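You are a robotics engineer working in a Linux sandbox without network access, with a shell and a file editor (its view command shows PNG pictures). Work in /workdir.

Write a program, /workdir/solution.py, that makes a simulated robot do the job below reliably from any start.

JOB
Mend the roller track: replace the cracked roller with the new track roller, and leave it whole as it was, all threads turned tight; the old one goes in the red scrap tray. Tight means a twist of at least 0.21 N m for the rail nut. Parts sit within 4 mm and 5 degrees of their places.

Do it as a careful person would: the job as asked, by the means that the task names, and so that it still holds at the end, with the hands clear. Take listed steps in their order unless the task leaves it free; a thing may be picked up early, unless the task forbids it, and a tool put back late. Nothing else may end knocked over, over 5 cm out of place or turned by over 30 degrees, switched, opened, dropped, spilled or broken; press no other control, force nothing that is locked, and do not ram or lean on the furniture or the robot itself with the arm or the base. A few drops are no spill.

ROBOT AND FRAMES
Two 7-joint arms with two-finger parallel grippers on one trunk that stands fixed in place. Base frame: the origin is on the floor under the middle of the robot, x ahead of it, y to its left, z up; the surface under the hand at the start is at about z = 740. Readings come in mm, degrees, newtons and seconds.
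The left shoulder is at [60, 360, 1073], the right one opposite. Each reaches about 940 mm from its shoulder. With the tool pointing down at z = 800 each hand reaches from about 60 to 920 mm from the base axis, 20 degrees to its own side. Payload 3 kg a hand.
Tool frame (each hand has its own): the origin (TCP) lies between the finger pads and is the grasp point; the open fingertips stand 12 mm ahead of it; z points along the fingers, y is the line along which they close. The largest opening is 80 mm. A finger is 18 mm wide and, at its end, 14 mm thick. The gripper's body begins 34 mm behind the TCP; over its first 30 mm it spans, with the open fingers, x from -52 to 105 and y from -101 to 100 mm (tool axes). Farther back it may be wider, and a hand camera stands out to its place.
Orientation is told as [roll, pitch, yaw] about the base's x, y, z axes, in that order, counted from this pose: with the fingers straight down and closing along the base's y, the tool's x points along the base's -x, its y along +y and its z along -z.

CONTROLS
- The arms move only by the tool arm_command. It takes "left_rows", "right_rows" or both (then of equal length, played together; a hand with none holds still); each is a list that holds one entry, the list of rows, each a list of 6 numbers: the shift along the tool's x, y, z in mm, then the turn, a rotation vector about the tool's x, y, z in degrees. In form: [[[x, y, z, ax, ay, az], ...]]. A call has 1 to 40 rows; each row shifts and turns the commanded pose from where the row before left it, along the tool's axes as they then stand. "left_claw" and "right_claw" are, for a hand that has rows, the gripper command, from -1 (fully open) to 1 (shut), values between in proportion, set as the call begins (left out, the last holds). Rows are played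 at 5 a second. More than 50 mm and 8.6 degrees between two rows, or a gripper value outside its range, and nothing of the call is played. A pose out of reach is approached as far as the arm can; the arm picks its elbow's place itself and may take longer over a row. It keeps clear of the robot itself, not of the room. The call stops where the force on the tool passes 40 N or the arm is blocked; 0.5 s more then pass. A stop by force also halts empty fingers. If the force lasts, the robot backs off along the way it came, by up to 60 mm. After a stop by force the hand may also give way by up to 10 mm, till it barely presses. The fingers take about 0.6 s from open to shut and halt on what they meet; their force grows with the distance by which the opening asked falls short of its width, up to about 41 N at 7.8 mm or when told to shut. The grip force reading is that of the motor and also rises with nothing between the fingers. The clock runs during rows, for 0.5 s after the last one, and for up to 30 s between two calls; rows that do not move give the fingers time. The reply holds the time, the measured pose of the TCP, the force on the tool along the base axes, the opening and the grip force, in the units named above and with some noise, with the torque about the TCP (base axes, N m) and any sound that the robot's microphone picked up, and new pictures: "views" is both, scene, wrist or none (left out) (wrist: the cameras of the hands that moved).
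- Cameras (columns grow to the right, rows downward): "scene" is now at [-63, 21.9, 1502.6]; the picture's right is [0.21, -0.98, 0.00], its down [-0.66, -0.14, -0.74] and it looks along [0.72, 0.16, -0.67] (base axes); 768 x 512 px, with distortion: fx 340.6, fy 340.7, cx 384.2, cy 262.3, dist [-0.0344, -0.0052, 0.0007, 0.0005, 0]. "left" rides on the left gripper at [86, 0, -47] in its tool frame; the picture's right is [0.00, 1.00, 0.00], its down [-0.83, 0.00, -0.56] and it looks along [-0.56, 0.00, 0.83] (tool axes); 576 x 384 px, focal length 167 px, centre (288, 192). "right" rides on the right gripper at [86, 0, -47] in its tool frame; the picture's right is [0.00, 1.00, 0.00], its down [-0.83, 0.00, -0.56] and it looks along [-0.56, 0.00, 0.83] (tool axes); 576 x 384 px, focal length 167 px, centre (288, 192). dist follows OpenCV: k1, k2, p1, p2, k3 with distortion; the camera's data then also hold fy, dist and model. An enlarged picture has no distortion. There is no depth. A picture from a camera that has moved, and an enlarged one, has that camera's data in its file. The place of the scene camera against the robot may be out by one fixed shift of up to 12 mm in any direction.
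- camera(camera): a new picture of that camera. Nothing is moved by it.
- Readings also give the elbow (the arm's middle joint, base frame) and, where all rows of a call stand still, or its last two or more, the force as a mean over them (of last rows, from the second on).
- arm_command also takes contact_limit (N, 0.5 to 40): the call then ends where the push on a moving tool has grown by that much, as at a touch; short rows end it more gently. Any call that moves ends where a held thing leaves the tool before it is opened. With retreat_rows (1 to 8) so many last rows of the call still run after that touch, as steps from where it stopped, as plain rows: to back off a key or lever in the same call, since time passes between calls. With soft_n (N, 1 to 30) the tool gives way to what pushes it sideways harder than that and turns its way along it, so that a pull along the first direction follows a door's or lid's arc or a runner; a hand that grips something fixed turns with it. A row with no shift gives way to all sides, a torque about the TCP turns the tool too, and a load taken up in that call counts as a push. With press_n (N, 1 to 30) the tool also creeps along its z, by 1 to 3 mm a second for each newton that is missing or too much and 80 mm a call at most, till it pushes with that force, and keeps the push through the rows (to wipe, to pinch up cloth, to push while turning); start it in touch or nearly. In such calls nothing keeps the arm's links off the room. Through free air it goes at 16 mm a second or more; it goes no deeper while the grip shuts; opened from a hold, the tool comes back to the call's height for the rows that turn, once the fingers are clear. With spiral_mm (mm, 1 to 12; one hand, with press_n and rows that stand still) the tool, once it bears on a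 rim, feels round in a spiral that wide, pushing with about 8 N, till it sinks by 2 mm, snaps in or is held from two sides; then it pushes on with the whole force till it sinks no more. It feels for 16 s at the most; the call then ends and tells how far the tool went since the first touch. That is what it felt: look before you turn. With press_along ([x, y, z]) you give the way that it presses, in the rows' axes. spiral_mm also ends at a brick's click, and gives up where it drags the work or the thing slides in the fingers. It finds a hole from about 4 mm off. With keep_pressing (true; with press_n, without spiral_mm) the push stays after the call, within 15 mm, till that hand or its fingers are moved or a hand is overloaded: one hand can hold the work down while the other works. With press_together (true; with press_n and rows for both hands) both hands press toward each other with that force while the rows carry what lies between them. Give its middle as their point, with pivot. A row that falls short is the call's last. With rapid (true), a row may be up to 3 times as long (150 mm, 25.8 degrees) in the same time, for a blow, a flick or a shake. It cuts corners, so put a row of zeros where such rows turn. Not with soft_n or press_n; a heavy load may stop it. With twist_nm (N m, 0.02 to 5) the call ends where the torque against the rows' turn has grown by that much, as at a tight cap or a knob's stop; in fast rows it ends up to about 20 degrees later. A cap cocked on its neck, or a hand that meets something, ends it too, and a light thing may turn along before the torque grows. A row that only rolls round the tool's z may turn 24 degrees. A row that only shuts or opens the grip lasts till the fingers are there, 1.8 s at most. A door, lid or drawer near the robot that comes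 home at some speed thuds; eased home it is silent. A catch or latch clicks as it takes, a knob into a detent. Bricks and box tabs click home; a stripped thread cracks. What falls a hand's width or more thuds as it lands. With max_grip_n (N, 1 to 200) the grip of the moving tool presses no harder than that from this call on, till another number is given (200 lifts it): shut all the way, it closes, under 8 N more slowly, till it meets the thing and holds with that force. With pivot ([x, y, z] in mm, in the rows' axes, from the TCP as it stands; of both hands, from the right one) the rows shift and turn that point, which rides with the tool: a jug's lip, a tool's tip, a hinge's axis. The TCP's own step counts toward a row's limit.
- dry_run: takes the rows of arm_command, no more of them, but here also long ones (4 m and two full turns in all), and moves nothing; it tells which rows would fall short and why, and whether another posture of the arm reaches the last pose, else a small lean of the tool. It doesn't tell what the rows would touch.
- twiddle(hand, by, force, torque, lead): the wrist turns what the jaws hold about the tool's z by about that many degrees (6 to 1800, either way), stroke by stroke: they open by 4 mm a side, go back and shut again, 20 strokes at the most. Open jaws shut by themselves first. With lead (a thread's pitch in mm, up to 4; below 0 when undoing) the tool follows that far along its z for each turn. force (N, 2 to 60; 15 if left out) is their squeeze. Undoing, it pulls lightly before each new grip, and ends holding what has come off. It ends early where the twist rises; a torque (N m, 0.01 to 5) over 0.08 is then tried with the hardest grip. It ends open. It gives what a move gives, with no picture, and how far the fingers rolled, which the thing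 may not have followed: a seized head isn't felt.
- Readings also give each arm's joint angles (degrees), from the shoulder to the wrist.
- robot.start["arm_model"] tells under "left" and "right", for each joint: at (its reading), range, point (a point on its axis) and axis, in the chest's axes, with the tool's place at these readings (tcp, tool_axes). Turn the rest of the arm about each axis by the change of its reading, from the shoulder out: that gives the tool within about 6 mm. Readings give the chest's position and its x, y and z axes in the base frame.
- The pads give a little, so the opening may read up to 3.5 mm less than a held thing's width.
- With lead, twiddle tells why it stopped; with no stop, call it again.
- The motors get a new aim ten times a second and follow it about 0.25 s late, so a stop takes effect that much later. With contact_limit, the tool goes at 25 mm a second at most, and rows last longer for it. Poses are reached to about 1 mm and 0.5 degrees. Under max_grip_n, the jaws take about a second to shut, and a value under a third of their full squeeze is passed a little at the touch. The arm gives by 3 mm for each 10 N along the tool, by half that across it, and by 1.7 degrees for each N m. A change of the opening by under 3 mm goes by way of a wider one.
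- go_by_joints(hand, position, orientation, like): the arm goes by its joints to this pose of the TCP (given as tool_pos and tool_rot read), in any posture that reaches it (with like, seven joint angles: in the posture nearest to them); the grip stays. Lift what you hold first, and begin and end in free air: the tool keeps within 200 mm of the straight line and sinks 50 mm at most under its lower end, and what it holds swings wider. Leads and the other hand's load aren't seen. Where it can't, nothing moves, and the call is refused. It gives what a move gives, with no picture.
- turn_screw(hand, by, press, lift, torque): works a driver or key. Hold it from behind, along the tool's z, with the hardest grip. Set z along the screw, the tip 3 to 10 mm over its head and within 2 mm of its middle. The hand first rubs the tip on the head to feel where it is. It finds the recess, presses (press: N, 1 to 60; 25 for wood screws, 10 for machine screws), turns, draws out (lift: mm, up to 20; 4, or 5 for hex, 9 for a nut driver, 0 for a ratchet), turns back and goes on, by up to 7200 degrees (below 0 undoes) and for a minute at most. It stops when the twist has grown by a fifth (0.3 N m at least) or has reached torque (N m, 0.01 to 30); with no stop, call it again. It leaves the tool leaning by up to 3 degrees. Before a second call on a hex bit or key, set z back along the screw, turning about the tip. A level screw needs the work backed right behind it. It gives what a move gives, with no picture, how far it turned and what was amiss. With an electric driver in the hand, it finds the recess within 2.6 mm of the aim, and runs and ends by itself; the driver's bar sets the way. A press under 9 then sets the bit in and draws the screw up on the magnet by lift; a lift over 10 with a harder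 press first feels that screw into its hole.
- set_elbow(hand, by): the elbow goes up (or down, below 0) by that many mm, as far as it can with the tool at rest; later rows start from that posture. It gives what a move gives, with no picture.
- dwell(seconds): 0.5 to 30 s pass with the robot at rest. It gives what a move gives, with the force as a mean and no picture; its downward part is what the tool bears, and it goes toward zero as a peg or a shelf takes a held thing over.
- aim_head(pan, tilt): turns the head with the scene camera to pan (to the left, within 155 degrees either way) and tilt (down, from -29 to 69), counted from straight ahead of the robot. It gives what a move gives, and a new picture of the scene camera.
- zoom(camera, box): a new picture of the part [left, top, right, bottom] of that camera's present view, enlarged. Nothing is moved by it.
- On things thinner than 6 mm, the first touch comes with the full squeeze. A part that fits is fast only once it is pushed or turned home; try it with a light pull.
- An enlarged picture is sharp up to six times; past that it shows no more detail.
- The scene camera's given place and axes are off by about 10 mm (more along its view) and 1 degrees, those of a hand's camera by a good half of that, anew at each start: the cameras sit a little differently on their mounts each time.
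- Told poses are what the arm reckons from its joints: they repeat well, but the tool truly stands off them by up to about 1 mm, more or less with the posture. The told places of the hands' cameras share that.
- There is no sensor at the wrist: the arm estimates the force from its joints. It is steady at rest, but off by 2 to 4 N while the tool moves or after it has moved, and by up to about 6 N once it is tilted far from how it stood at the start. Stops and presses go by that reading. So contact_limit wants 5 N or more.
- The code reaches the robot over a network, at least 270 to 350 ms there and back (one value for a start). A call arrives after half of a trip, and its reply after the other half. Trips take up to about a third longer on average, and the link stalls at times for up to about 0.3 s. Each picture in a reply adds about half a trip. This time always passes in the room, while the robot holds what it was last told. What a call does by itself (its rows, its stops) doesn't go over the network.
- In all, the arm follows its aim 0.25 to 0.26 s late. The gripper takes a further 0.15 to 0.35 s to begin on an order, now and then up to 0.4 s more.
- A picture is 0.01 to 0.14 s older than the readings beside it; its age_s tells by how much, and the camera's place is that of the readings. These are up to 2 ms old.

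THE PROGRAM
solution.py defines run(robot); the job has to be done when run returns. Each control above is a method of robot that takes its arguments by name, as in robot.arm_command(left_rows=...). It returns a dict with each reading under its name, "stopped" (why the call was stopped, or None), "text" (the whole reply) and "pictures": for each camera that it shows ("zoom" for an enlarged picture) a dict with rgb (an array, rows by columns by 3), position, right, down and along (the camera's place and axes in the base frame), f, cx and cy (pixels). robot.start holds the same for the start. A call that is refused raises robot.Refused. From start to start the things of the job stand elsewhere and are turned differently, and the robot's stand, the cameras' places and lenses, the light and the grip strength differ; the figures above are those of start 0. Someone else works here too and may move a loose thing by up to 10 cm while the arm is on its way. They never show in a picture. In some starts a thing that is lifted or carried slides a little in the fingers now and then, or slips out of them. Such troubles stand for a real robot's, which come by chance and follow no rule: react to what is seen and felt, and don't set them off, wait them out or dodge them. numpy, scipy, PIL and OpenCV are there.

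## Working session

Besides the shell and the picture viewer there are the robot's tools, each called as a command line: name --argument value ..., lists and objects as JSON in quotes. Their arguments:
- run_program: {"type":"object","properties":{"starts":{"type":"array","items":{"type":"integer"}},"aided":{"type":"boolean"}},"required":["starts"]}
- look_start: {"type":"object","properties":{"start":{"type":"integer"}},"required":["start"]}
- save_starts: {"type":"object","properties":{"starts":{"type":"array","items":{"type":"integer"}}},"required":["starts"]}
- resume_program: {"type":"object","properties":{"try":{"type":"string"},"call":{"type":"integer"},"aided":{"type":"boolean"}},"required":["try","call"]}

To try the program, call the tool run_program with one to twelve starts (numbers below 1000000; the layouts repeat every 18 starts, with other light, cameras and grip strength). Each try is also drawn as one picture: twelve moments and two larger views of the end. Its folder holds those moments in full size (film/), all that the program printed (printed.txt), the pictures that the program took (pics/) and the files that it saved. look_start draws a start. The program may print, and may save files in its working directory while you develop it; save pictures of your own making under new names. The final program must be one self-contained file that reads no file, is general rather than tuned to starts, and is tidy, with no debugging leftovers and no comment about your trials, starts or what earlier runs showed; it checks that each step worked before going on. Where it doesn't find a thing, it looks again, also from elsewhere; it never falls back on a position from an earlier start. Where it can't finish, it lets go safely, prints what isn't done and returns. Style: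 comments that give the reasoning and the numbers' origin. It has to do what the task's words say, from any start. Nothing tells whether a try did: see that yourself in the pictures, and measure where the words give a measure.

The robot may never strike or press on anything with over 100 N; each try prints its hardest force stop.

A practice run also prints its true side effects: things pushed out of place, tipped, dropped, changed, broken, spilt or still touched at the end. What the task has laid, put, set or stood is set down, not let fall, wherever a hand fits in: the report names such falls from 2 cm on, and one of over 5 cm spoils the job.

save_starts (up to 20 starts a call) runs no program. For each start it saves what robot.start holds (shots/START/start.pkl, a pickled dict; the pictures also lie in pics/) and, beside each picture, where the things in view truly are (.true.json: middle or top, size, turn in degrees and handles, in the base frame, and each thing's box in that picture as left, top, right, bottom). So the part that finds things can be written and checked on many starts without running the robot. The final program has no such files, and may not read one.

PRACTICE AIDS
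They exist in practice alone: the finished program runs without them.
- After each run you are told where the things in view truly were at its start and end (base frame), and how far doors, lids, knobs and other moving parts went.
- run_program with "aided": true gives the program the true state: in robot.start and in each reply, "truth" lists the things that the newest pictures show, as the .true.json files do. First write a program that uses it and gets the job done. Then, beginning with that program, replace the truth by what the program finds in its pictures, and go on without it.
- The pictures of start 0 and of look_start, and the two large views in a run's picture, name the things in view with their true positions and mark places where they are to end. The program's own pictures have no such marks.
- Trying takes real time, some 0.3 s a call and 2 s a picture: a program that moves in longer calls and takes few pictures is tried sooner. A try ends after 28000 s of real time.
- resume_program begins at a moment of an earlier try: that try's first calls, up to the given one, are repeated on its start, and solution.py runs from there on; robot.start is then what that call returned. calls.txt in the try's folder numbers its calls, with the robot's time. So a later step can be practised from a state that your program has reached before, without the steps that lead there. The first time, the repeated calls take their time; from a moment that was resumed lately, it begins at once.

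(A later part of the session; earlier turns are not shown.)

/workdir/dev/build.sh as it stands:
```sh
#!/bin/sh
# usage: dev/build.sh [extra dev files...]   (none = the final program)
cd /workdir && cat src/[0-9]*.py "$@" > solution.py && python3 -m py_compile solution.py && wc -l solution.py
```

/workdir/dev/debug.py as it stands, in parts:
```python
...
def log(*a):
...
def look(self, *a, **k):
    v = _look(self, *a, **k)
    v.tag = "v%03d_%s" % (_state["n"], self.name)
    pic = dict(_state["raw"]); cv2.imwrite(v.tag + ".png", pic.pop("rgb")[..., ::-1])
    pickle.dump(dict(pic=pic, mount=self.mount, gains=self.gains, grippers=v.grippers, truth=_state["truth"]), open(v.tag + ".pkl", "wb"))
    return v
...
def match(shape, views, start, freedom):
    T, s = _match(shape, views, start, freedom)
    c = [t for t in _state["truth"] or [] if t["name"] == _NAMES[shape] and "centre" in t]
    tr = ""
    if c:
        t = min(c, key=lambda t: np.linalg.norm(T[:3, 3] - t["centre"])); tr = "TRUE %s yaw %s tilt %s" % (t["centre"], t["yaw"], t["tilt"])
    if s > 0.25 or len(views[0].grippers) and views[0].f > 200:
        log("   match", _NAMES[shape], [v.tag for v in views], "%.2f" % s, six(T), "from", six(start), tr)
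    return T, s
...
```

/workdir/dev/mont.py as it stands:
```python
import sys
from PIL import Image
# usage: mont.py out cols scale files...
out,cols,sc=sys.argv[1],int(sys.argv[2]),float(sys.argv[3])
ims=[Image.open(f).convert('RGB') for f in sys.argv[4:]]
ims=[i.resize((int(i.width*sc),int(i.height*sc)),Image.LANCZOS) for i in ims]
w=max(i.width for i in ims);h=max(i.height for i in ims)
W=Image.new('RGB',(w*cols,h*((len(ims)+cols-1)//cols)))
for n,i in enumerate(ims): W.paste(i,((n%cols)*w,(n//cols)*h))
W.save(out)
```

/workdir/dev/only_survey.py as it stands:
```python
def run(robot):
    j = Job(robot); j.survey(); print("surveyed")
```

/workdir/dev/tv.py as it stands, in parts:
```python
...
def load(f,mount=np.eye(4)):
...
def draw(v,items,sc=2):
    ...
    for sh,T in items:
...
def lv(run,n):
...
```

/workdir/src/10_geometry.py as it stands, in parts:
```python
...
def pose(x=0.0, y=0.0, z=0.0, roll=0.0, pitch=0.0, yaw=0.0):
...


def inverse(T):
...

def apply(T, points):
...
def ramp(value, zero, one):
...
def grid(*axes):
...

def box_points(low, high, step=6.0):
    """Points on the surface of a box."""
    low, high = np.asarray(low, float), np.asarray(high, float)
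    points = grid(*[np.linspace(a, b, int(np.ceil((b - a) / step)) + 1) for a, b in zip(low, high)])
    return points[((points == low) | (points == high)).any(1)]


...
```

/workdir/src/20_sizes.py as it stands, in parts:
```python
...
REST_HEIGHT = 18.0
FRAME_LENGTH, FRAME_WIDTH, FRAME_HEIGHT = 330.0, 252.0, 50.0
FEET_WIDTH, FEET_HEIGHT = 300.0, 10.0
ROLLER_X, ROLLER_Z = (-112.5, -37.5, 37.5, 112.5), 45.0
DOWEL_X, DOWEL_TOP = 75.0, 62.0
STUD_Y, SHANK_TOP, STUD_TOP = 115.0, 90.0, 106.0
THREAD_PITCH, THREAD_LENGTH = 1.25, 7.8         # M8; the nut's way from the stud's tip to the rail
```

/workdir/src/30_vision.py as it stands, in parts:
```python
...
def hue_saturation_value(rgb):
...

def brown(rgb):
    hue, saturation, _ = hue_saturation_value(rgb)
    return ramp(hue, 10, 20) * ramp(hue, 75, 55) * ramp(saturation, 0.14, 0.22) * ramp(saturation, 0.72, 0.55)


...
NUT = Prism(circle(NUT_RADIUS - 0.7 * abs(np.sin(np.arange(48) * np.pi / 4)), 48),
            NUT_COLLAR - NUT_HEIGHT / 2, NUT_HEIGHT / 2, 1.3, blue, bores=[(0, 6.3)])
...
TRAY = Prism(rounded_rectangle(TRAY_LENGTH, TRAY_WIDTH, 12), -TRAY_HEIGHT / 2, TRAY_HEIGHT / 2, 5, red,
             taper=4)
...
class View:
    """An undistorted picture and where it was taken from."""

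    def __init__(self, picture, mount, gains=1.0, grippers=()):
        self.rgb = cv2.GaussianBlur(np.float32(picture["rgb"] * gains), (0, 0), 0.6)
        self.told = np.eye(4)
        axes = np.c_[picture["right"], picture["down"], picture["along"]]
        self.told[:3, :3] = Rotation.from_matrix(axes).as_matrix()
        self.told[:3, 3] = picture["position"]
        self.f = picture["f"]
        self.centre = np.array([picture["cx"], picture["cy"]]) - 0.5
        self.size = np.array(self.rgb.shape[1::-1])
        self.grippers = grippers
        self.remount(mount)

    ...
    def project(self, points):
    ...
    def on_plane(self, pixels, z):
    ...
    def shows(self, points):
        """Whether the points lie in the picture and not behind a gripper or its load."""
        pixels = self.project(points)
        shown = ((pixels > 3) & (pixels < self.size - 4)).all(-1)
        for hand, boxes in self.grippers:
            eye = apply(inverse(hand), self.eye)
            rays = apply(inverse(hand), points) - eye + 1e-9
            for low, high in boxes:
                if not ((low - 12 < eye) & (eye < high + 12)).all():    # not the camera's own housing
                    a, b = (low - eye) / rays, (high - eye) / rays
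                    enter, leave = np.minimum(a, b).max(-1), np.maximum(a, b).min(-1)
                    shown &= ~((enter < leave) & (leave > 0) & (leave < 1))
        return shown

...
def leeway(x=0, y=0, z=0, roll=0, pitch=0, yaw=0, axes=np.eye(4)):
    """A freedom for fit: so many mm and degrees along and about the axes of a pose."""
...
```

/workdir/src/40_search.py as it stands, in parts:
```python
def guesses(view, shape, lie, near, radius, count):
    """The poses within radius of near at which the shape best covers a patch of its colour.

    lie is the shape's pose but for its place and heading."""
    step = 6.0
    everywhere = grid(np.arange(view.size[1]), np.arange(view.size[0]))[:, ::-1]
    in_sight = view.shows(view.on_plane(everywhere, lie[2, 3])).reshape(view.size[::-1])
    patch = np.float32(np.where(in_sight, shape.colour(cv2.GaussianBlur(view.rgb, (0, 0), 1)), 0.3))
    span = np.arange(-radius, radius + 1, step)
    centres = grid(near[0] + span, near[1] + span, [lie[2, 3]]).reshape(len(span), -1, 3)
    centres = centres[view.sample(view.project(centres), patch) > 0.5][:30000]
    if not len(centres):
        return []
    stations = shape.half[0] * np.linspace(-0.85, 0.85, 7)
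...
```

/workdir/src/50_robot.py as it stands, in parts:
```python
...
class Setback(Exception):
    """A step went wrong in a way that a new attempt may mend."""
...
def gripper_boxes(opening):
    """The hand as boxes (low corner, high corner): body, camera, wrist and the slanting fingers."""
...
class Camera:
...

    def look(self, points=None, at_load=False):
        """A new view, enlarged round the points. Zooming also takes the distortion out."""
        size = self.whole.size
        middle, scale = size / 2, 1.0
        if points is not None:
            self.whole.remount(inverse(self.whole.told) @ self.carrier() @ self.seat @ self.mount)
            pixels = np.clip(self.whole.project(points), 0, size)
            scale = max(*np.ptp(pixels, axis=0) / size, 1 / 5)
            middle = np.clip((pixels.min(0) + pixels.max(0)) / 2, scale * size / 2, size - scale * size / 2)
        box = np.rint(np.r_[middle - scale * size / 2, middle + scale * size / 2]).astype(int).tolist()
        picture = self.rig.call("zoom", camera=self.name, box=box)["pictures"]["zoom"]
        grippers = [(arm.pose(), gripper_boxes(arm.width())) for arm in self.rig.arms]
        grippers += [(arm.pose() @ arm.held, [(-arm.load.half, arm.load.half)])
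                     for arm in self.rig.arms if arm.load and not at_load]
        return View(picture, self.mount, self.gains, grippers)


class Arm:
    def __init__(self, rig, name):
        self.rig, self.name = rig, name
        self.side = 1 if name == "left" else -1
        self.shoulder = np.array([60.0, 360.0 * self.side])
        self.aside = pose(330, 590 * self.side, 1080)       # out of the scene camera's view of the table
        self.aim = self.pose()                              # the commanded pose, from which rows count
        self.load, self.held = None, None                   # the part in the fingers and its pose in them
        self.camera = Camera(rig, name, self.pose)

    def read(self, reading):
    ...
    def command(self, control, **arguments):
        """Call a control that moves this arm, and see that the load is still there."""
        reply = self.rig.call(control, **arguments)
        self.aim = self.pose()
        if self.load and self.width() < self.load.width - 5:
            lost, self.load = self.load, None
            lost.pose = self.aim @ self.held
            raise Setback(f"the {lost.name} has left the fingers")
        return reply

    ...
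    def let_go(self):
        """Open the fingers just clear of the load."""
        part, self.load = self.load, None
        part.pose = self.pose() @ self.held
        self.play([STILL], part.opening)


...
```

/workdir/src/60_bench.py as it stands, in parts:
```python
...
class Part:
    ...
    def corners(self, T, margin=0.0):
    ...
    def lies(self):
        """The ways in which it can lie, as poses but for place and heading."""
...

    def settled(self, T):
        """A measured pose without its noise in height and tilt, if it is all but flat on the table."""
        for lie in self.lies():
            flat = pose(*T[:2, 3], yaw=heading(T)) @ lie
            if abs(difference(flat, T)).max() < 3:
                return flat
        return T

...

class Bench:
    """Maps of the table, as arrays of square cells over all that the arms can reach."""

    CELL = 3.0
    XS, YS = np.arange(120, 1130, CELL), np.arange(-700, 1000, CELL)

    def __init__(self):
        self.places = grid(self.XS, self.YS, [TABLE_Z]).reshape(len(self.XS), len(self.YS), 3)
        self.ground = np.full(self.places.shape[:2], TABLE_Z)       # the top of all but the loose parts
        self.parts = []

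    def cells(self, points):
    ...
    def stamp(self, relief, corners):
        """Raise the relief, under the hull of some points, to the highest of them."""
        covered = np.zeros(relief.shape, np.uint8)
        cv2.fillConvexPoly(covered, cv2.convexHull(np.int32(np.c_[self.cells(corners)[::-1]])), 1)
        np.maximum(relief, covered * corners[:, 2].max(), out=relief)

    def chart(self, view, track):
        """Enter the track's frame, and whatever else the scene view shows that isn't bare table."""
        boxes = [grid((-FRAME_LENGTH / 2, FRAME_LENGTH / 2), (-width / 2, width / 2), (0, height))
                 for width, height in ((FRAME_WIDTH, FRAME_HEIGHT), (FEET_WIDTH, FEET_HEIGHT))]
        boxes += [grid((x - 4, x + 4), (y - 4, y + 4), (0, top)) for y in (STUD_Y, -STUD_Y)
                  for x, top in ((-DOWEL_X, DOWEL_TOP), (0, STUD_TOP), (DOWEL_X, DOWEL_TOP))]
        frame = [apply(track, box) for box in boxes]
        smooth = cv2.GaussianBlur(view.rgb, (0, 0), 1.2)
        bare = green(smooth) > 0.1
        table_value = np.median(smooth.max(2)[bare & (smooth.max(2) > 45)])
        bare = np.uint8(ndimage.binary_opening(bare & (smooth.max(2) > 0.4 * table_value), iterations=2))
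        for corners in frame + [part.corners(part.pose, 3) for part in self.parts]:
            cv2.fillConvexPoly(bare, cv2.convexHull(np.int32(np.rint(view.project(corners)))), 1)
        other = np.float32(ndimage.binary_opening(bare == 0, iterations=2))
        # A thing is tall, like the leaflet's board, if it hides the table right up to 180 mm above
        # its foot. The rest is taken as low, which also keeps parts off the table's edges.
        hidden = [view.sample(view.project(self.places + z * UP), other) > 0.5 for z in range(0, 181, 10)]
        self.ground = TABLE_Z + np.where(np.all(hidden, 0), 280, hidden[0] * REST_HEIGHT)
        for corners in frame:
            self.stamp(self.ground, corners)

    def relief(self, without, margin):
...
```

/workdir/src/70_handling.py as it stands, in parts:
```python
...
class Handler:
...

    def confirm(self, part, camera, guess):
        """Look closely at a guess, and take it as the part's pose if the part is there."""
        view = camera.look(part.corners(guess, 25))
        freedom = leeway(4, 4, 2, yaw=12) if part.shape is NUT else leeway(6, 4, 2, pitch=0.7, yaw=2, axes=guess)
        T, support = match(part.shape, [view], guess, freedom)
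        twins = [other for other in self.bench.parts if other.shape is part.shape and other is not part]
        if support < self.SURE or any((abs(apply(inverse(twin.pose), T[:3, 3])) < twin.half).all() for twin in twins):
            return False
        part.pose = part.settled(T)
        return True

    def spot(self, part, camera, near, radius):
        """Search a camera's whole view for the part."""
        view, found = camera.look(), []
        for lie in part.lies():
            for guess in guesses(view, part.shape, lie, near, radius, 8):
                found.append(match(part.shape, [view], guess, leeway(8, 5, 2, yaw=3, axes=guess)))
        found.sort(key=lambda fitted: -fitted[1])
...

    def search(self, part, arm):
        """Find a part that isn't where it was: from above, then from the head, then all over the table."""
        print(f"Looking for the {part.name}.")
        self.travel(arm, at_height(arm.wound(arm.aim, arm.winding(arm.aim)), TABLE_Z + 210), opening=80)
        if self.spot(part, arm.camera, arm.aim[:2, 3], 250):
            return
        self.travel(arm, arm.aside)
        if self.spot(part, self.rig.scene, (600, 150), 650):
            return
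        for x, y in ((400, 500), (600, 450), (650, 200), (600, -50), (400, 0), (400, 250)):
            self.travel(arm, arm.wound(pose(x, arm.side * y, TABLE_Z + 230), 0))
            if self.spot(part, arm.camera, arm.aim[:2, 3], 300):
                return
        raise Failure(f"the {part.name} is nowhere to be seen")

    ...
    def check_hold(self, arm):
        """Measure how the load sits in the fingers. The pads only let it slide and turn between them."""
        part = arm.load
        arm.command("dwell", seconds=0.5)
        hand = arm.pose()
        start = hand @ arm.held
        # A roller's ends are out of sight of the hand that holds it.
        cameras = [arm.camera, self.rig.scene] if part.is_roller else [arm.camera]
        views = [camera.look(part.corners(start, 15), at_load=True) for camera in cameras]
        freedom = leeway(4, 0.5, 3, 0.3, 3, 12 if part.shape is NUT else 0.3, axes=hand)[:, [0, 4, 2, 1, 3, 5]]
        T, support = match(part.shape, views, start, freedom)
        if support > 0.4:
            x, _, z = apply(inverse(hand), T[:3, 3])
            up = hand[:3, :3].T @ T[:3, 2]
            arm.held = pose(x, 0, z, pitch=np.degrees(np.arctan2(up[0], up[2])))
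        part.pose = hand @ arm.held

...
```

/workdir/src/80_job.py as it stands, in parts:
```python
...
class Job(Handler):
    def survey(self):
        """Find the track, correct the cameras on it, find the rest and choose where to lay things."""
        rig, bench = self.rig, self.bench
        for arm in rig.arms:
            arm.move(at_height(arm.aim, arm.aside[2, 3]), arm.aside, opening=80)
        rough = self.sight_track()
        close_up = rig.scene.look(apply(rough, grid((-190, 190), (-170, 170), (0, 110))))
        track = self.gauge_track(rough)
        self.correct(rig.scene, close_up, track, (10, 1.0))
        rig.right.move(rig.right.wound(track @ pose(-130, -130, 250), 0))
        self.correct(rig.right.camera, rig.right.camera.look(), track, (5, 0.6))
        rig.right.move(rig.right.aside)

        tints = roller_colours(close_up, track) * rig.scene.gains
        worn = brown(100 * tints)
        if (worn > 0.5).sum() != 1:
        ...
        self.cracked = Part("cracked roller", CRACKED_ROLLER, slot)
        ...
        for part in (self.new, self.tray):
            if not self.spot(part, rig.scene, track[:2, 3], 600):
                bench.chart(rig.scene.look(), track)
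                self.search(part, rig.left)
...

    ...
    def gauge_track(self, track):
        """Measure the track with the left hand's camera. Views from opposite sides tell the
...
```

View /workdir/dev/v.png

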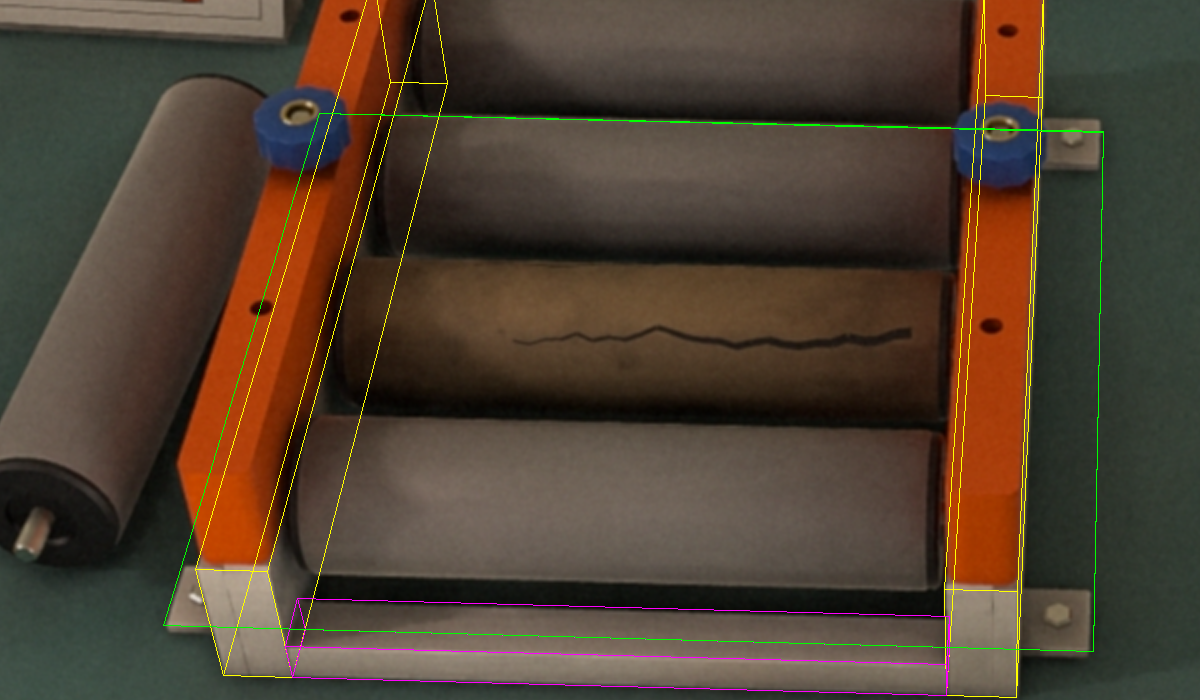

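```bash
cd /workdir && cat > dev/ed.py <<'EOF'
import glob
def sub(f,*pairs):
    p=glob.glob(f'/workdir/src/{f}*')[0] if not f.startswith('dev') else '/workdir/'+f; s=open(p).read()
    for a,b in zip(pairs[::2],pairs[1::2]):
        assert s.count(a)==1,(f,s.count(a),a); s=s.replace(a,b)
    open(p,'w').write(s)
def between(f,a,b,new):
    p=glob.glob(f'/workdir/src/{f}*')[0] if not f.startswith('dev') else '/workdir/'+f; s=open(p).read()
    assert s.count(a)==1,(f,s.count(a),a); i=s.index(a); j=s.index(b,i+1) if b else len(s)
    open(p,'w').write(s[:i]+new+s[j:])
EOF
python3 - <<'EOF'
exec(open('/workdir/dev/ed.py').read())
sub('20','''FRAME_LENGTH, FRAME_WIDTH, FRAME_HEIGHT = 330.0, 252.0, 50.0
FEET_WIDTH, FEET_HEIGHT = 300.0, 10.0
''','''FRAME_HEIGHT = 50.0
''','''to the rail

''','''to the rail

# The track's frame as boxes (low corner, high corner): side bars, cross bars, feet, dowels, studs.
FRAME = np.array([((x - length / 2, y - width / 2, 0), (x + length / 2, y + width / 2, height))
                  for xs, ys, length, width, height in (([0], (-STUD_Y, STUD_Y), 300, 22, FRAME_HEIGHT),
                                                        ((-140, 140), [0], 20, 208, 16),
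                                                        ((-120, 120), (-138, 138), 30, 24, 8),
                                                        ((-DOWEL_X, DOWEL_X), (-STUD_Y, STUD_Y), 6, 6, DOWEL_TOP),
                                                        ([0], (-STUD_Y, STUD_Y), 8, 8, STUD_TOP))
                  for x in xs for y in ys])

''')
sub('10','''def box_points(''','''def box_corners(low, high):
    return grid(*zip(low, high))


def box_points(''')
sub('30','gains=1.0, grippers=()','gains=1.0, screens=()','self.grippers = grippers','self.screens = screens          # (pose, boxes) of all that may block the sight',
'not behind a gripper or its load.','not behind a screen.',
'''        for hand, boxes in self.grippers:
            eye = apply(inverse(hand), self.eye)
            rays = apply(inverse(hand), points) - eye + 1e-9''','''        for frame, boxes in self.screens:
            eye = apply(inverse(frame), self.eye)
            rays = apply(inverse(frame), points) - eye + 1e-9''',
'(leave > 0) & (leave < 1))','(enter < 1) & (leave > 0))',
'''def brown(rgb):''','''def table_top(rgb):
    hue, saturation, _ = hue_saturation_value(rgb)
    return ramp(hue, 135, 155) * ramp(hue, 212, 202) * ramp(saturation, 0.05, 0.09)


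def brown(rgb):''')
between('40','    everywhere =','    span =','''    pixels = grid(np.arange(1, view.size[1], 3), np.arange(1, view.size[0], 3))[:, ::-1]
    in_sight = np.uint8(view.shows(view.on_plane(pixels, lie[2, 3]))).reshape((view.size[1] + 1) // 3, -1)
    in_sight = cv2.erode(cv2.resize(in_sight, view.size.tolist()), np.ones((3, 3)))
    patch = np.float32(np.where(in_sight, shape.colour(cv2.GaussianBlur(view.rgb, (0, 0), 1)), 0.3))
''')
between('50','        grippers = [(arm','\n\nclass Arm','''        grippers = [(arm.pose(), gripper_boxes(arm.width())) for arm in self.rig.arms]
        return View(picture, self.mount, self.gains, [*grippers, *screens])
''')
sub('50','points=None, at_load=False','points=None, screens=()','''        if self.load and self.width() < self.load.width - 5:
            lost, self.load = self.load, None
            lost.pose = self.aim @ self.held
            raise Setback(f"the {lost.name} has left the fingers")
''','''        if self.load:
            self.load.pose = self.aim @ self.held
            if self.width() < self.load.width - 5:
                lost, self.load = self.load, None
                raise Setback(f"the {lost.name} has left the fingers")
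''','''        part.pose = self.pose() @ self.held
''','')
between('60','        boxes = [grid((-FRAME_LENGTH','        # A thing is tall','''        self.track = track
        smooth = cv2.GaussianBlur(view.rgb, (0, 0), 1.2)
        value, bare = smooth.max(2), table_top(smooth) > 0.5
        # The floor has the table's hue, but is far darker. What the known things hide counts as bare.
        bare = np.uint8(ndimage.binary_opening(bare & (value > 0.4 * np.percentile(value[bare], 70)), iterations=2))
        for frame, boxes in self.screens(None):
            for low, high in boxes:
                fill_hull(bare, view.project(apply(frame, box_corners(low - 4, high + 4))))
        patches = ndimage.label(bare)[0]
        table = patches == np.bincount(patches[patches > 0]).argmax()
        other = np.float32(ndimage.binary_opening(~table, iterations=2))
''')
sub('60','''        for corners in frame:
            self.stamp(self.ground, corners)
''','''        for box in FRAME:
            self.stamp(self.ground, apply(self.track, box_corners(*box)))

    def screens(self, part):
        """All that is known to stand on the table but one part, as screens for a view."""
        return [(self.track, FRAME)] + [(other.pose, [(-other.half, other.half)])
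                                        for other in self.parts if other is not part]
''','''        cv2.fillConvexPoly(covered, cv2.convexHull(np.int32(np.c_[self.cells(corners)[::-1]])), 1)
''','''        fill_hull(covered, np.c_[self.cells(corners)[::-1]])
''','''class Bench:''','''def fill_hull(image, pixels):
    cv2.fillConvexPoly(image, cv2.convexHull(np.int32(np.rint(pixels))), 1)


class Bench:''','''        self.parts = []
''','''        self.track, self.parts = None, []
''','def chart(self, view, track):','def chart(self, view):','''        self.track = track
        smooth''','''        smooth''')
between('70','    def confirm(','    def search(','''    def confirm(self, part, camera, guess):
        """Look closely at a guess, and take it as the part's pose if the part is there."""
        view = camera.look(part.corners(guess, 25), self.bench.screens(part))
        T, support = match(part.shape, [view], guess, part.leeway(guess))
        if support > self.SURE:
            part.pose = part.settled(T)
        return support > self.SURE

    def spot(self, part, camera, near, radius):
        """Search a camera's whole view for the part."""
        view = camera.look(screens=self.bench.screens(part))
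        found = [match(part.shape, [view], guess, 1.4 * part.leeway(guess))
                 for lie in part.lies() for guess in guesses(view, part.shape, lie, near, radius, 6)]
        found.sort(key=lambda fitted: -fitted[1])
        return any(self.confirm(part, camera, T) for T, support in found[:3] if support > 0.3)

''')
sub('70','15), at_load=True)','15), self.bench.screens(part))')
sub('60','''    def settled(''','''    def leeway(self, T):
        """How far off a guess may be. Heights and tilts are all but fixed by what things lie on."""
        if self.shape is NUT:
            return leeway(4, 4, 2, yaw=12)
        if self.shape is TRAY:
            return leeway(10, 5, yaw=2, axes=T)
        return leeway(6, 4, 2, pitch=0.7, yaw=2, axes=T)

    def settled(''')
sub('80','''        track = self.gauge_track(rough)''','''        bench.track = track = self.gauge_track(rough)''','''                bench.chart(rig.scene.look(), track)''','''                bench.chart(rig.scene.look())''','''        bench.chart(rig.scene.look(), track)''','''        bench.chart(rig.scene.look())''')
sub('dev/debug.py','grippers=v.grippers','grippers=v.screens','len(views[0].grippers) and views[0].f > 200','views[0].f > 400 or "scene" not in views[0].tag and views[0].f > 180')
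EOF
dev/build.sh dev/debug.py dev/only_survey.py
```

```text
1318 solution.py
```

run_program --starts '[0,1,5,9,11,15]' --aided true

```text
start 0: the program ran to its end; ended at 60 s after 26 calls; force stops 0; side effects: none; picture: runs/016_start0/film.png
truly, at the start (base frame, mm): track roller middle [627.0, 200.0, 785.0], turned -90.0 degrees; track roller middle [571.0, 489.0, 771.0], turned -103.0 degrees; track roller middle [777.0, 200.0, 785.0], turned -90.0 degrees; track roller middle [852.0, 200.0, 785.0], turned -90.0 degrees; guide rail middle [740.0, 315.0, 810.0], turned -90.0 degrees; guide rail middle [740.0, 85.0, 810.0], turned -90.0 degrees; rail nut middle [740.0, 315.0, 839.0], turned -90.0 degrees; rail nut middle [740.0, 85.0, 839.0], turned -90.0 degrees; cracked roller middle [702.0, 200.0, 785.0], turned -90.0 degrees; red scrap tray top [740.0, -170.0, 745.0], turned -90.0 degrees; red scrap tray middle [740.0, -170.0, 760.0], turned -90.0 degrees; roller rest middle [571.0, 489.0, 749.0], turned -103.0 degrees
truly, at the end (base frame, mm): track roller middle [627.0, 200.0, 785.0], turned -90.0 degrees; track roller middle [571.0, 489.0, 771.0], turned -103.0 degrees; track roller middle [777.0, 200.0, 785.0], turned -90.0 degrees; track roller middle [852.0, 200.0, 785.0], turned -90.0 degrees; guide rail middle [740.0, 315.0, 810.0], turned -90.0 degrees; guide rail middle [740.0, 85.0, 810.0], turned -90.0 degrees; rail nut middle [740.0, 315.0, 839.0], turned -90.0 degrees; rail nut middle [740.0, 85.0, 839.0], turned -90.0 degrees; cracked roller middle [702.0, 200.0, 785.0], turned -90.0 degrees; red scrap tray top [740.0, -170.0, 745.0], turned -90.0 degrees; roller rest middle [571.0, 489.0, 749.0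], turned -103.0 degrees
[26 55s] surveyed

start 1: the program ran to its end; ended at 61 s after 25 calls; force stops 0; side effects: none; picture: runs/016_start1/film.png
truly, at the start (base frame, mm): track roller middle [678.0, 150.0, 785.0], turned -90.0 degrees; track roller middle [860.0, 457.0, 765.0], turned 67.0 degrees; track roller middle [828.0, 150.0, 785.0], turned -90.0 degrees; track roller middle [903.0, 150.0, 785.0], turned -90.0 degrees; guide rail middle [790.0, 265.0, 810.0], turned -90.0 degrees; guide rail middle [790.0, 35.0, 810.0], turned -90.0 degrees; rail nut middle [790.0, 265.0, 839.0], turned -90.0 degrees; rail nut middle [790.0, 35.0, 839.0], turned -90.0 degrees; cracked roller middle [753.0, 150.0, 785.0], turned -90.0 degrees; red scrap tray top [790.0, -220.0, 745.0], turned -90.0 degrees; roller rest middle [710.0, 470.0, 749.0], turned -90.0 degrees; red scrap tray middle [790.0, -220.0, 760.0], turned -90.0 degrees
truly, at the end (base frame, mm): track roller middle [678.0, 150.0, 785.0], turned -90.0 degrees; track roller middle [860.0, 457.0, 765.0], turned 67.0 degrees; track roller middle [828.0, 150.0, 785.0], turned -90.0 degrees; track roller middle [903.0, 150.0, 785.0], turned -90.0 degrees; guide rail middle [790.0, 265.0, 810.0], turned -90.0 degrees; guide rail middle [790.0, 35.0, 810.0], turned -90.0 degrees; rail nut middle [790.0, 265.0, 839.0], turned -90.0 degrees; rail nut middle [790.0, 35.0, 839.0], turned -90.0 degrees; cracked roller middle [753.0, 150.0, 785.0], turned -90.0 degrees; red scrap tray top [790.0, -220.0, 745.0], turned -90.0 degrees
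[25 57s] surveyed

start 5: the program ran to its end; ended at 59 s after 25 calls; force stops 0; side effects: none; picture: runs/016_start5/film.png
truly, at the start (base frame, mm): track roller middle [628.0, 150.0, 785.0], turned -90.0 degrees; track roller middle [733.0, 332.0, 765.0], turned -5.0 degrees; track roller middle [778.0, 150.0, 785.0], turned -90.0 degrees; track roller middle [853.0, 150.0, 785.0], turned -90.0 degrees; guide rail middle [740.0, 265.0, 810.0], turned -90.0 degrees; guide rail middle [740.0, 35.0, 810.0], turned -90.0 degrees; rail nut middle [740.0, 265.0, 839.0], turned -90.0 degrees; rail nut middle [740.0, 35.0, 839.0], turned -90.0 degrees; cracked roller middle [703.0, 150.0, 785.0], turned -90.0 degrees; red scrap tray top [740.0, -220.0, 745.0], turned -90.0 degrees; red scrap tray middle [740.0, -220.0, 760.0], turned -90.0 degrees; roller rest middle [660.0, 470.0, 749.0], turned -90.0 degrees
truly, at the end (base frame, mm): track roller middle [628.0, 150.0, 785.0], turned -90.0 degrees; track roller middle [733.0, 332.0, 765.0], turned -5.0 degrees; track roller middle [778.0, 150.0, 785.0], turned -90.0 degrees; track roller middle [853.0, 150.0, 785.0], turned -90.0 degrees; guide rail middle [740.0, 265.0, 810.0], turned -90.0 degrees; guide rail middle [740.0, 35.0, 810.0], turned -90.0 degrees; rail nut middle [740.0, 265.0, 839.0], turned -90.0 degrees; rail nut middle [740.0, 35.0, 839.0], turned -90.0 degrees; cracked roller middle [703.0, 150.0, 785.0], turned -90.0 degrees; red scrap tray top [740.0, -220.0, 745.0], turned -90.0 degrees
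[25 54s] surveyed

start 9: the program ran to its end; ended at 55 s after 25 calls; force stops 0; side effects: none; picture: runs/016_start9/film.png
truly, at the start (base frame, mm): track roller middle [628.0, 250.0, 785.0], turned -90.0 degrees; track roller middle [660.0, 606.0, 771.0], turned -63.0 degrees; track roller middle [778.0, 250.0, 785.0], turned -90.0 degrees; track roller middle [853.0, 250.0, 785.0], turned -90.0 degrees; guide rail middle [740.0, 365.0, 810.0], turned -90.0 degrees; guide rail middle [740.0, 135.0, 810.0], turned -90.0 degrees; rail nut middle [740.0, 365.0, 839.0], turned -90.0 degrees; rail nut middle [740.0, 135.0, 839.0], turned -90.0 degrees; cracked roller middle [703.0, 250.0, 785.0], turned -90.0 degrees; red scrap tray top [740.0, -120.0, 745.0], turned -90.0 degrees; red scrap tray middle [740.0, -120.0, 760.0], turned -90.0 degrees; roller rest middle [660.0, 606.0, 749.0], turned -63.0 degrees
truly, at the end (base frame, mm): track roller middle [628.0, 250.0, 785.0], turned -90.0 degrees; track roller middle [660.0, 606.0, 771.0], turned -63.0 degrees; track roller middle [778.0, 250.0, 785.0], turned -90.0 degrees; track roller middle [853.0, 250.0, 785.0], turned -90.0 degrees; guide rail middle [740.0, 365.0, 810.0], turned -90.0 degrees; guide rail middle [740.0, 135.0, 810.0], turned -90.0 degrees; rail nut middle [740.0, 365.0, 839.0], turned -90.0 degrees; rail nut middle [740.0, 135.0, 839.0], turned -90.0 degrees; cracked roller middle [703.0, 250.0, 785.0], turned -90.0 degrees; red scrap tray top [740.0, -120.0, 745.0], turned -90.0 degrees
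[25 51s] surveyed

start 11: the program ran to its end; ended at 60 s after 25 calls; force stops 0; side effects: none; picture: runs/016_start11/film.png
truly, at the start (base frame, mm): track roller middle [578.0, 200.0, 785.0], turned -90.0 degrees; track roller middle [409.0, 410.0, 765.0], turned 66.0 degrees; track roller middle [728.0, 200.0, 785.0], turned -90.0 degrees; track roller middle [803.0, 200.0, 785.0], turned -90.0 degrees; guide rail middle [690.0, 315.0, 810.0], turned -90.0 degrees; guide rail middle [690.0, 85.0, 810.0], turned -90.0 degrees; rail nut middle [690.0, 315.0, 839.0], turned -90.0 degrees; rail nut middle [690.0, 85.0, 839.0], turned -90.0 degrees; cracked roller middle [653.0, 200.0, 785.0], turned -90.0 degrees; red scrap tray top [690.0, -170.0, 745.0], turned -90.0 degrees; red scrap tray middle [690.0, -170.0, 760.0], turned -90.0 degrees; roller rest middle [610.0, 520.0, 749.0], turned -90.0 degrees
truly, at the end (base frame, mm): track roller middle [578.0, 200.0, 785.0], turned -90.0 degrees; track roller middle [409.0, 410.0, 765.0], turned 66.0 degrees; track roller middle [728.0, 200.0, 785.0], turned -90.0 degrees; track roller middle [803.0, 200.0, 785.0], turned -90.0 degrees; guide rail middle [690.0, 315.0, 810.0], turned -90.0 degrees; guide rail middle [690.0, 85.0, 810.0], turned -90.0 degrees; rail nut middle [690.0, 315.0, 839.0], turned -90.0 degrees; rail nut middle [690.0, 85.0, 839.0], turned -90.0 degrees; cracked roller middle [653.0, 200.0, 785.0], turned -90.0 degrees; red scrap tray top [690.0, -170.0, 745.0], turned -90.0 degrees; roller rest middle [610.0, 520.0, 749.0], turned -90.0 degrees
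[25 56s] surveyed

start 15: the program ran to its end; ended at 61 s after 25 calls; force stops 0; side effects: none; picture: runs/016_start15/film.png
truly, at the start (base frame, mm): track roller middle [628.0, 150.0, 785.0], turned -90.0 degrees; track roller middle [490.0, 252.0, 765.0], turned 102.0 degrees; track roller middle [778.0, 150.0, 785.0], turned -90.0 degrees; track roller middle [853.0, 150.0, 785.0], turned -90.0 degrees; guide rail middle [740.0, 265.0, 810.0], turned -90.0 degrees; guide rail middle [740.0, 35.0, 810.0], turned -90.0 degrees; rail nut middle [740.0, 265.0, 839.0], turned -90.0 degrees; rail nut middle [740.0, 35.0, 839.0], turned -90.0 degrees; cracked roller middle [703.0, 150.0, 785.0], turned -90.0 degrees; red scrap tray top [740.0, -220.0, 745.0], turned -90.0 degrees; red scrap tray middle [740.0, -220.0, 760.0], turned -90.0 degrees; roller rest middle [660.0, 470.0, 749.0], turned -90.0 degrees
truly, at the end (base frame, mm): track roller middle [628.0, 150.0, 785.0], turned -90.0 degrees; track roller middle [490.0, 252.0, 765.0], turned 102.0 degrees; track roller middle [778.0, 150.0, 785.0], turned -90.0 degrees; track roller middle [853.0, 150.0, 785.0], turned -90.0 degrees; guide rail middle [740.0, 265.0, 810.0], turned -90.0 degrees; guide rail middle [740.0, 35.0, 810.0], turned -90.0 degrees; rail nut middle [740.0, 265.0, 839.0], turned -90.0 degrees; rail nut middle [740.0, 35.0, 839.0], turned -90.0 degrees; cracked roller middle [703.0, 150.0, 785.0], turned -90.0 degrees; red scrap tray top [740.0, -220.0, 745.0], turned -90.0 degrees
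[25 56s] surveyed
```

```bash
cd /workdir && for d in runs/016*; do echo $d; grep -E "part (left nut|new roller|scrap)" $d/log.txt | cut -c14-75; grep -E "match track roller .'v02[23]" $d/log.txt | cut -c30-75; done; python3 dev/mont.py dev/v.png 3 1 runs/016*/map.png; dev/build.sh dev/debug.py
```

```text
runs/016_start0
left nut [739.5 314.1 839.    0.    0.   -0. ] [705. 389. 749.
new roller [571.6 488.8 768.9  -0.   -0.1  76.6] None
scrap tray [ 738.6 -171.   760.     0.     0.     0. ] None
 ['v022_scene'] 0.58 [879.6 562.2 768.7   0.  
 ['v023_scene'] 0.93 [571.6 488.8 768.9  -0.  
runs/016_start1
left nut [789.  264.6 839.    0.    0.    0. ] [ 606.  434.  7
new roller [857.8 455.5 765.    0.    0.   66.7] None
scrap tray [ 788.7 -220.4  760.     0.     0.     0.1] None
 ['v022_scene'] 0.90 [857.8 455.5 765.6   0.  
runs/016_start11
left nut [689.9 315.1 839.    0.    0.   -0. ] [687. 389. 749.
new roller [407.5 408.5 765.    0.    0.   66.4] None
scrap tray [ 689.1 -170.   760.     0.     0.     0.2] None
 ['v022_scene'] 0.84 [407.5 408.5 766.1   0.  
runs/016_start15
left nut [740.  264.7 839.    0.    0.   -0.1] [ 552.  488.  7
new roller [488.8 251.6 765.    0.    0.  -78.8] None
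scrap tray [ 738.6 -220.2  760.     0.     0.     0.1] None
 ['v022_scene'] 0.99 [488.8 251.6 766.1  -0.  
runs/016_start5
left nut [739.8 264.9 839.    0.    0.    0. ] [552. 362. 749.
new roller [728.1 330.2 768.5  -0.1   0.4  -4.6] None
scrap tray [ 739.1 -220.   760.     0.     0.     0.2] None
 ['v022_scene'] 0.95 [728.1 330.2 768.5  -0.1 
runs/016_start9
left nut [740.6 365.5 839.    0.    0.    0. ] [570. 533. 749.
new roller [660.9 606.7 770.7   0.   -0.2 -63.1] None
scrap tray [ 740.2 -119.5  760.     0.     0.     0.1] None
 ['v022_scene'] 0.92 [660.9 606.7 770.7   0.  
1316 solution.py
```

View /workdir/dev/v.png

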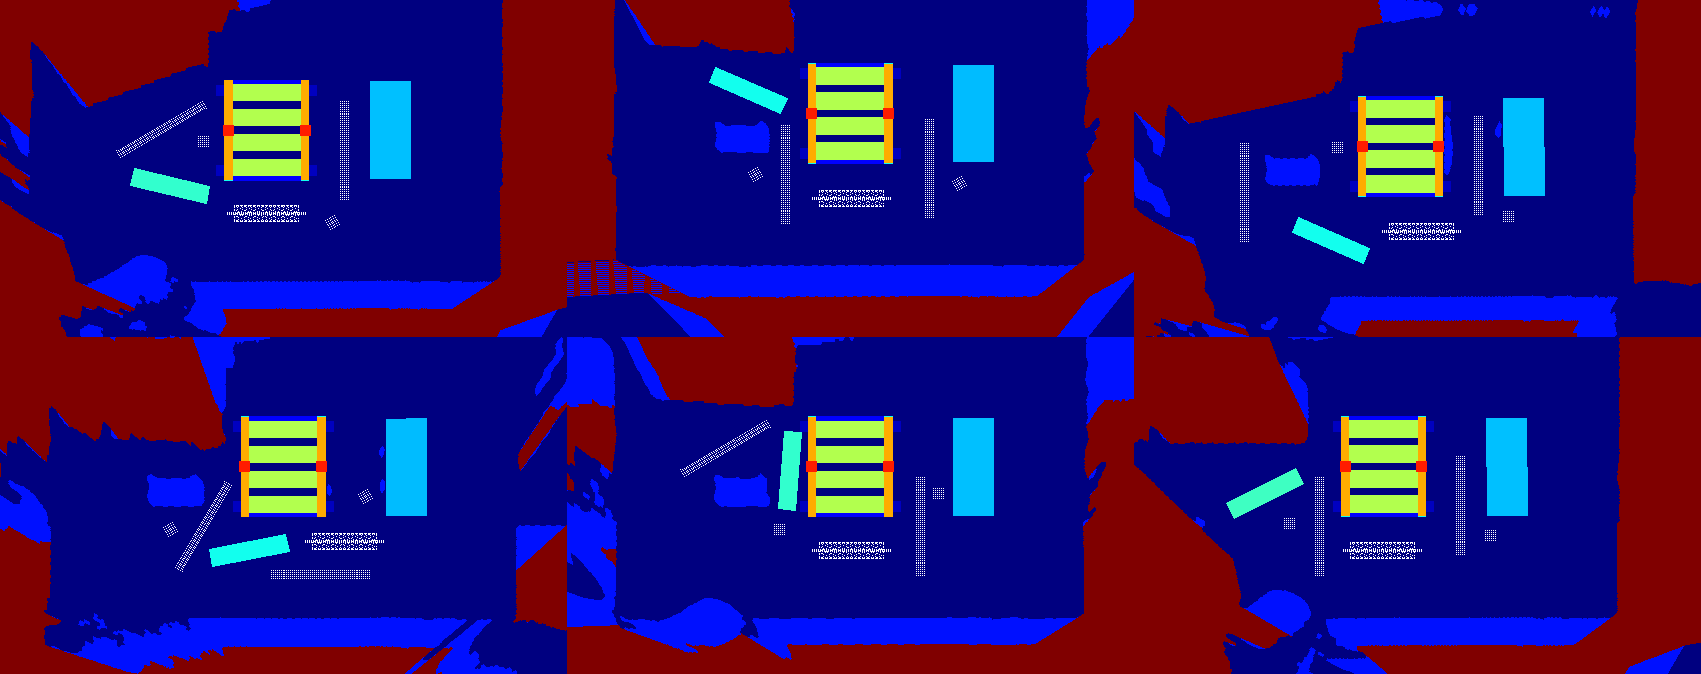

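run_program --starts '[0,1,5,15]' --aided true

```text
start 0: the program ran to its end; ended at 444 s after 162 calls; force stops 0; side effects: none; picture: runs/017_start0/film.png
truly, at the start (base frame, mm): track roller middle [627.0, 200.0, 785.0], turned -90.0 degrees; track roller middle [571.0, 489.0, 771.0], turned -103.0 degrees; track roller middle [777.0, 200.0, 785.0], turned -90.0 degrees; track roller middle [852.0, 200.0, 785.0], turned -90.0 degrees; guide rail middle [740.0, 315.0, 810.0], turned -90.0 degrees; guide rail middle [740.0, 85.0, 810.0], turned -90.0 degrees; rail nut middle [740.0, 315.0, 839.0], turned -90.0 degrees; rail nut middle [740.0, 85.0, 839.0], turned -90.0 degrees; cracked roller middle [702.0, 200.0, 785.0], turned -90.0 degrees; red scrap tray top [740.0, -170.0, 745.0], turned -90.0 degrees; red scrap tray middle [740.0, -170.0, 760.0], turned -90.0 degrees; roller rest middle [571.0, 489.0, 749.0], turned -103.0 degrees
truly, at the end (base frame, mm): track roller middle [627.0, 200.0, 785.0], turned -90.0 degrees; track roller middle [571.0, 489.0, 771.0], turned -103.0 degrees; track roller middle [777.0, 200.0, 785.0], turned -90.0 degrees; track roller middle [852.0, 200.0, 785.0], turned -90.0 degrees; guide rail middle [742.0, 516.0, 760.0], turned -150.0 degrees; guide rail middle [680.0, -34.0, 760.0], turned -90.0 degrees; rail nut middle [706.0, 389.0, 749.0], turned -130.0 degrees; rail nut middle [462.0, 1.0, 749.0], turned -135.0 degrees; cracked roller middle [743.0, -170.0, 770.0], turned -180.0 degrees; red scrap tray top [740.0, -170.0, 745.0], turned -90.0 degrees; red scrap tray middle [740.0, -170.0, 760.0], turned -90.0 degrees; roller rest middle [571.0, 489.0, 749.0], turned -103.0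 degrees
[161 442s] Setback: the cracked roller isn't seen in the tray.
[162 444s] Not done: the hand doesn't fit round the cracked roller.

start 1: the program ran to its end; ended at 460 s after 160 calls; force stops 0; side effects: none; picture: runs/017_start1/film.png
truly, at the start (base frame, mm): track roller middle [678.0, 150.0, 785.0], turned -90.0 degrees; track roller middle [860.0, 457.0, 765.0], turned 67.0 degrees; track roller middle [828.0, 150.0, 785.0], turned -90.0 degrees; track roller middle [903.0, 150.0, 785.0], turned -90.0 degrees; guide rail middle [790.0, 265.0, 810.0], turned -90.0 degrees; guide rail middle [790.0, 35.0, 810.0], turned -90.0 degrees; rail nut middle [790.0, 265.0, 839.0], turned -90.0 degrees; rail nut middle [790.0, 35.0, 839.0], turned -90.0 degrees; cracked roller middle [753.0, 150.0, 785.0], turned -90.0 degrees; red scrap tray top [790.0, -220.0, 745.0], turned -90.0 degrees; roller rest middle [710.0, 470.0, 749.0], turned -90.0 degrees; red scrap tray middle [790.0, -220.0, 760.0], turned -90.0 degrees
truly, at the end (base frame, mm): track roller middle [678.0, 150.0, 785.0], turned -90.0 degrees; track roller middle [860.0, 457.0, 765.0], turned 67.0 degrees; track roller middle [828.0, 150.0, 785.0], turned -90.0 degrees; track roller middle [903.0, 150.0, 785.0], turned -90.0 degrees; guide rail middle [608.0, 344.0, 760.0], turned -90.0 degrees; guide rail middle [607.0, -61.0, 760.0], turned -90.0 degrees; rail nut middle [606.0, 434.0, 749.0], turned -173.0 degrees; rail nut middle [570.0, -133.0, 749.0], turned 5.0 degrees; cracked roller middle [792.0, -220.0, 770.0], turned -180.0 degrees; red scrap tray top [790.0, -220.0, 745.0], turned -90.0 degrees; red scrap tray middle [790.0, -220.0, 760.0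], turned -90.0 degrees
[159 458s] Setback: the cracked roller isn't seen in the tray.
[160 460s] Not done: the hand doesn't fit round the cracked roller.

start 5: the program ran to its end; ended at 543 s after 177 calls; force stops 0; side effects: rb cracked is still touched; picture: runs/017_start5/film.png
truly, at the start (base frame, mm): track roller middle [628.0, 150.0, 785.0], turned -90.0 degrees; track roller middle [733.0, 332.0, 765.0], turned -5.0 degrees; track roller middle [778.0, 150.0, 785.0], turned -90.0 degrees; track roller middle [853.0, 150.0, 785.0], turned -90.0 degrees; guide rail middle [740.0, 265.0, 810.0], turned -90.0 degrees; guide rail middle [740.0, 35.0, 810.0], turned -90.0 degrees; rail nut middle [740.0, 265.0, 839.0], turned -90.0 degrees; rail nut middle [740.0, 35.0, 839.0], turned -90.0 degrees; cracked roller middle [703.0, 150.0, 785.0], turned -90.0 degrees; red scrap tray top [740.0, -220.0, 745.0], turned -90.0 degrees; red scrap tray middle [740.0, -220.0, 760.0], turned -90.0 degrees; roller rest middle [660.0, 470.0, 749.0], turned -90.0 degrees
truly, at the end (base frame, mm): track roller middle [628.0, 150.0, 785.0], turned -90.0 degrees; track roller middle [733.0, 332.0, 765.0], turned -5.0 degrees; track roller middle [778.0, 150.0, 785.0], turned -90.0 degrees; track roller middle [853.0, 150.0, 785.0], turned -90.0 degrees; guide rail middle [795.0, 524.0, 760.0], turned -150.0 degrees; guide rail middle [562.0, -61.0, 760.0], turned -90.0 degrees; rail nut middle [554.0, 344.0, 749.0], turned -33.0 degrees; rail nut middle [660.0, -116.0, 749.0], turned -55.0 degrees; cracked roller middle [489.0, 146.0, 824.0], turned -180.0 degrees; red scrap tray top [740.0, -220.0, 745.0], turned -90.0 degrees;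 roller rest middle [660.0, 470.0, 749.0], turned -90.0 degrees; red scrap tray middle [740.0, -220.0, 760.0], turned -90.0 degrees
[153 453s] Setback: the scrap tray is out of sight.
[159 475s] Setback: the scrap tray is out of sight.
[165 498s] Setback: the scrap tray is out of sight.
[171 520s] Setback: the scrap tray is out of sight.
[177 542s] Setback: the scrap tray is out of sight.
[177 542s] Not done: couldn't lay the cracked roller in the tray.

start 15: the program ran to its end; ended at 514 s after 169 calls; force stops 0; side effects: rb cracked is still touched; picture: runs/017_start15/film.png
truly, at the start (base frame, mm): track roller middle [628.0, 150.0, 785.0], turned -90.0 degrees; track roller middle [490.0, 252.0, 765.0], turned 102.0 degrees; track roller middle [778.0, 150.0, 785.0], turned -90.0 degrees; track roller middle [853.0, 150.0, 785.0], turned -90.0 degrees; guide rail middle [740.0, 265.0, 810.0], turned -90.0 degrees; guide rail middle [740.0, 35.0, 810.0], turned -90.0 degrees; rail nut middle [740.0, 265.0, 839.0], turned -90.0 degrees; rail nut middle [740.0, 35.0, 839.0], turned -90.0 degrees; cracked roller middle [703.0, 150.0, 785.0], turned -90.0 degrees; red scrap tray top [740.0, -220.0, 745.0], turned -90.0 degrees; red scrap tray middle [740.0, -220.0, 760.0], turned -90.0 degrees; roller rest middle [660.0, 470.0, 749.0], turned -90.0 degrees
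truly, at the end (base frame, mm): track roller middle [628.0, 150.0, 785.0], turned -90.0 degrees; track roller middle [490.0, 252.0, 765.0], turned 102.0 degrees; track roller middle [778.0, 150.0, 785.0], turned -90.0 degrees; track roller middle [853.0, 150.0, 785.0], turned -90.0 degrees; guide rail middle [562.0, 389.0, 760.0], turned -120.0 degrees; guide rail middle [417.0, 37.0, 760.0], turned 180.0 degrees; rail nut middle [551.0, 488.0, 749.0], turned 172.0 degrees; rail nut middle [651.0, -97.0, 749.0], turned -47.0 degrees; cracked roller middle [516.0, -35.0, 815.0], turned -180.0 degrees; red scrap tray top [740.0, -220.0, 745.0], turned -90.0 degrees; red scrap tray middle [740.0, -220.0, 760.0], turned -90.0 degrees
[153 464s] Setback: the scrap tray is out of sight.
[157 476s] Setback: the scrap tray is out of sight.
[161 488s] Setback: the scrap tray is out of sight.
[165 501s] Setback: the scrap tray is out of sight.
[169 513s] Setback: the scrap tray is out of sight.
[169 513s] Not done: couldn't lay the cracked roller in the tray.
```

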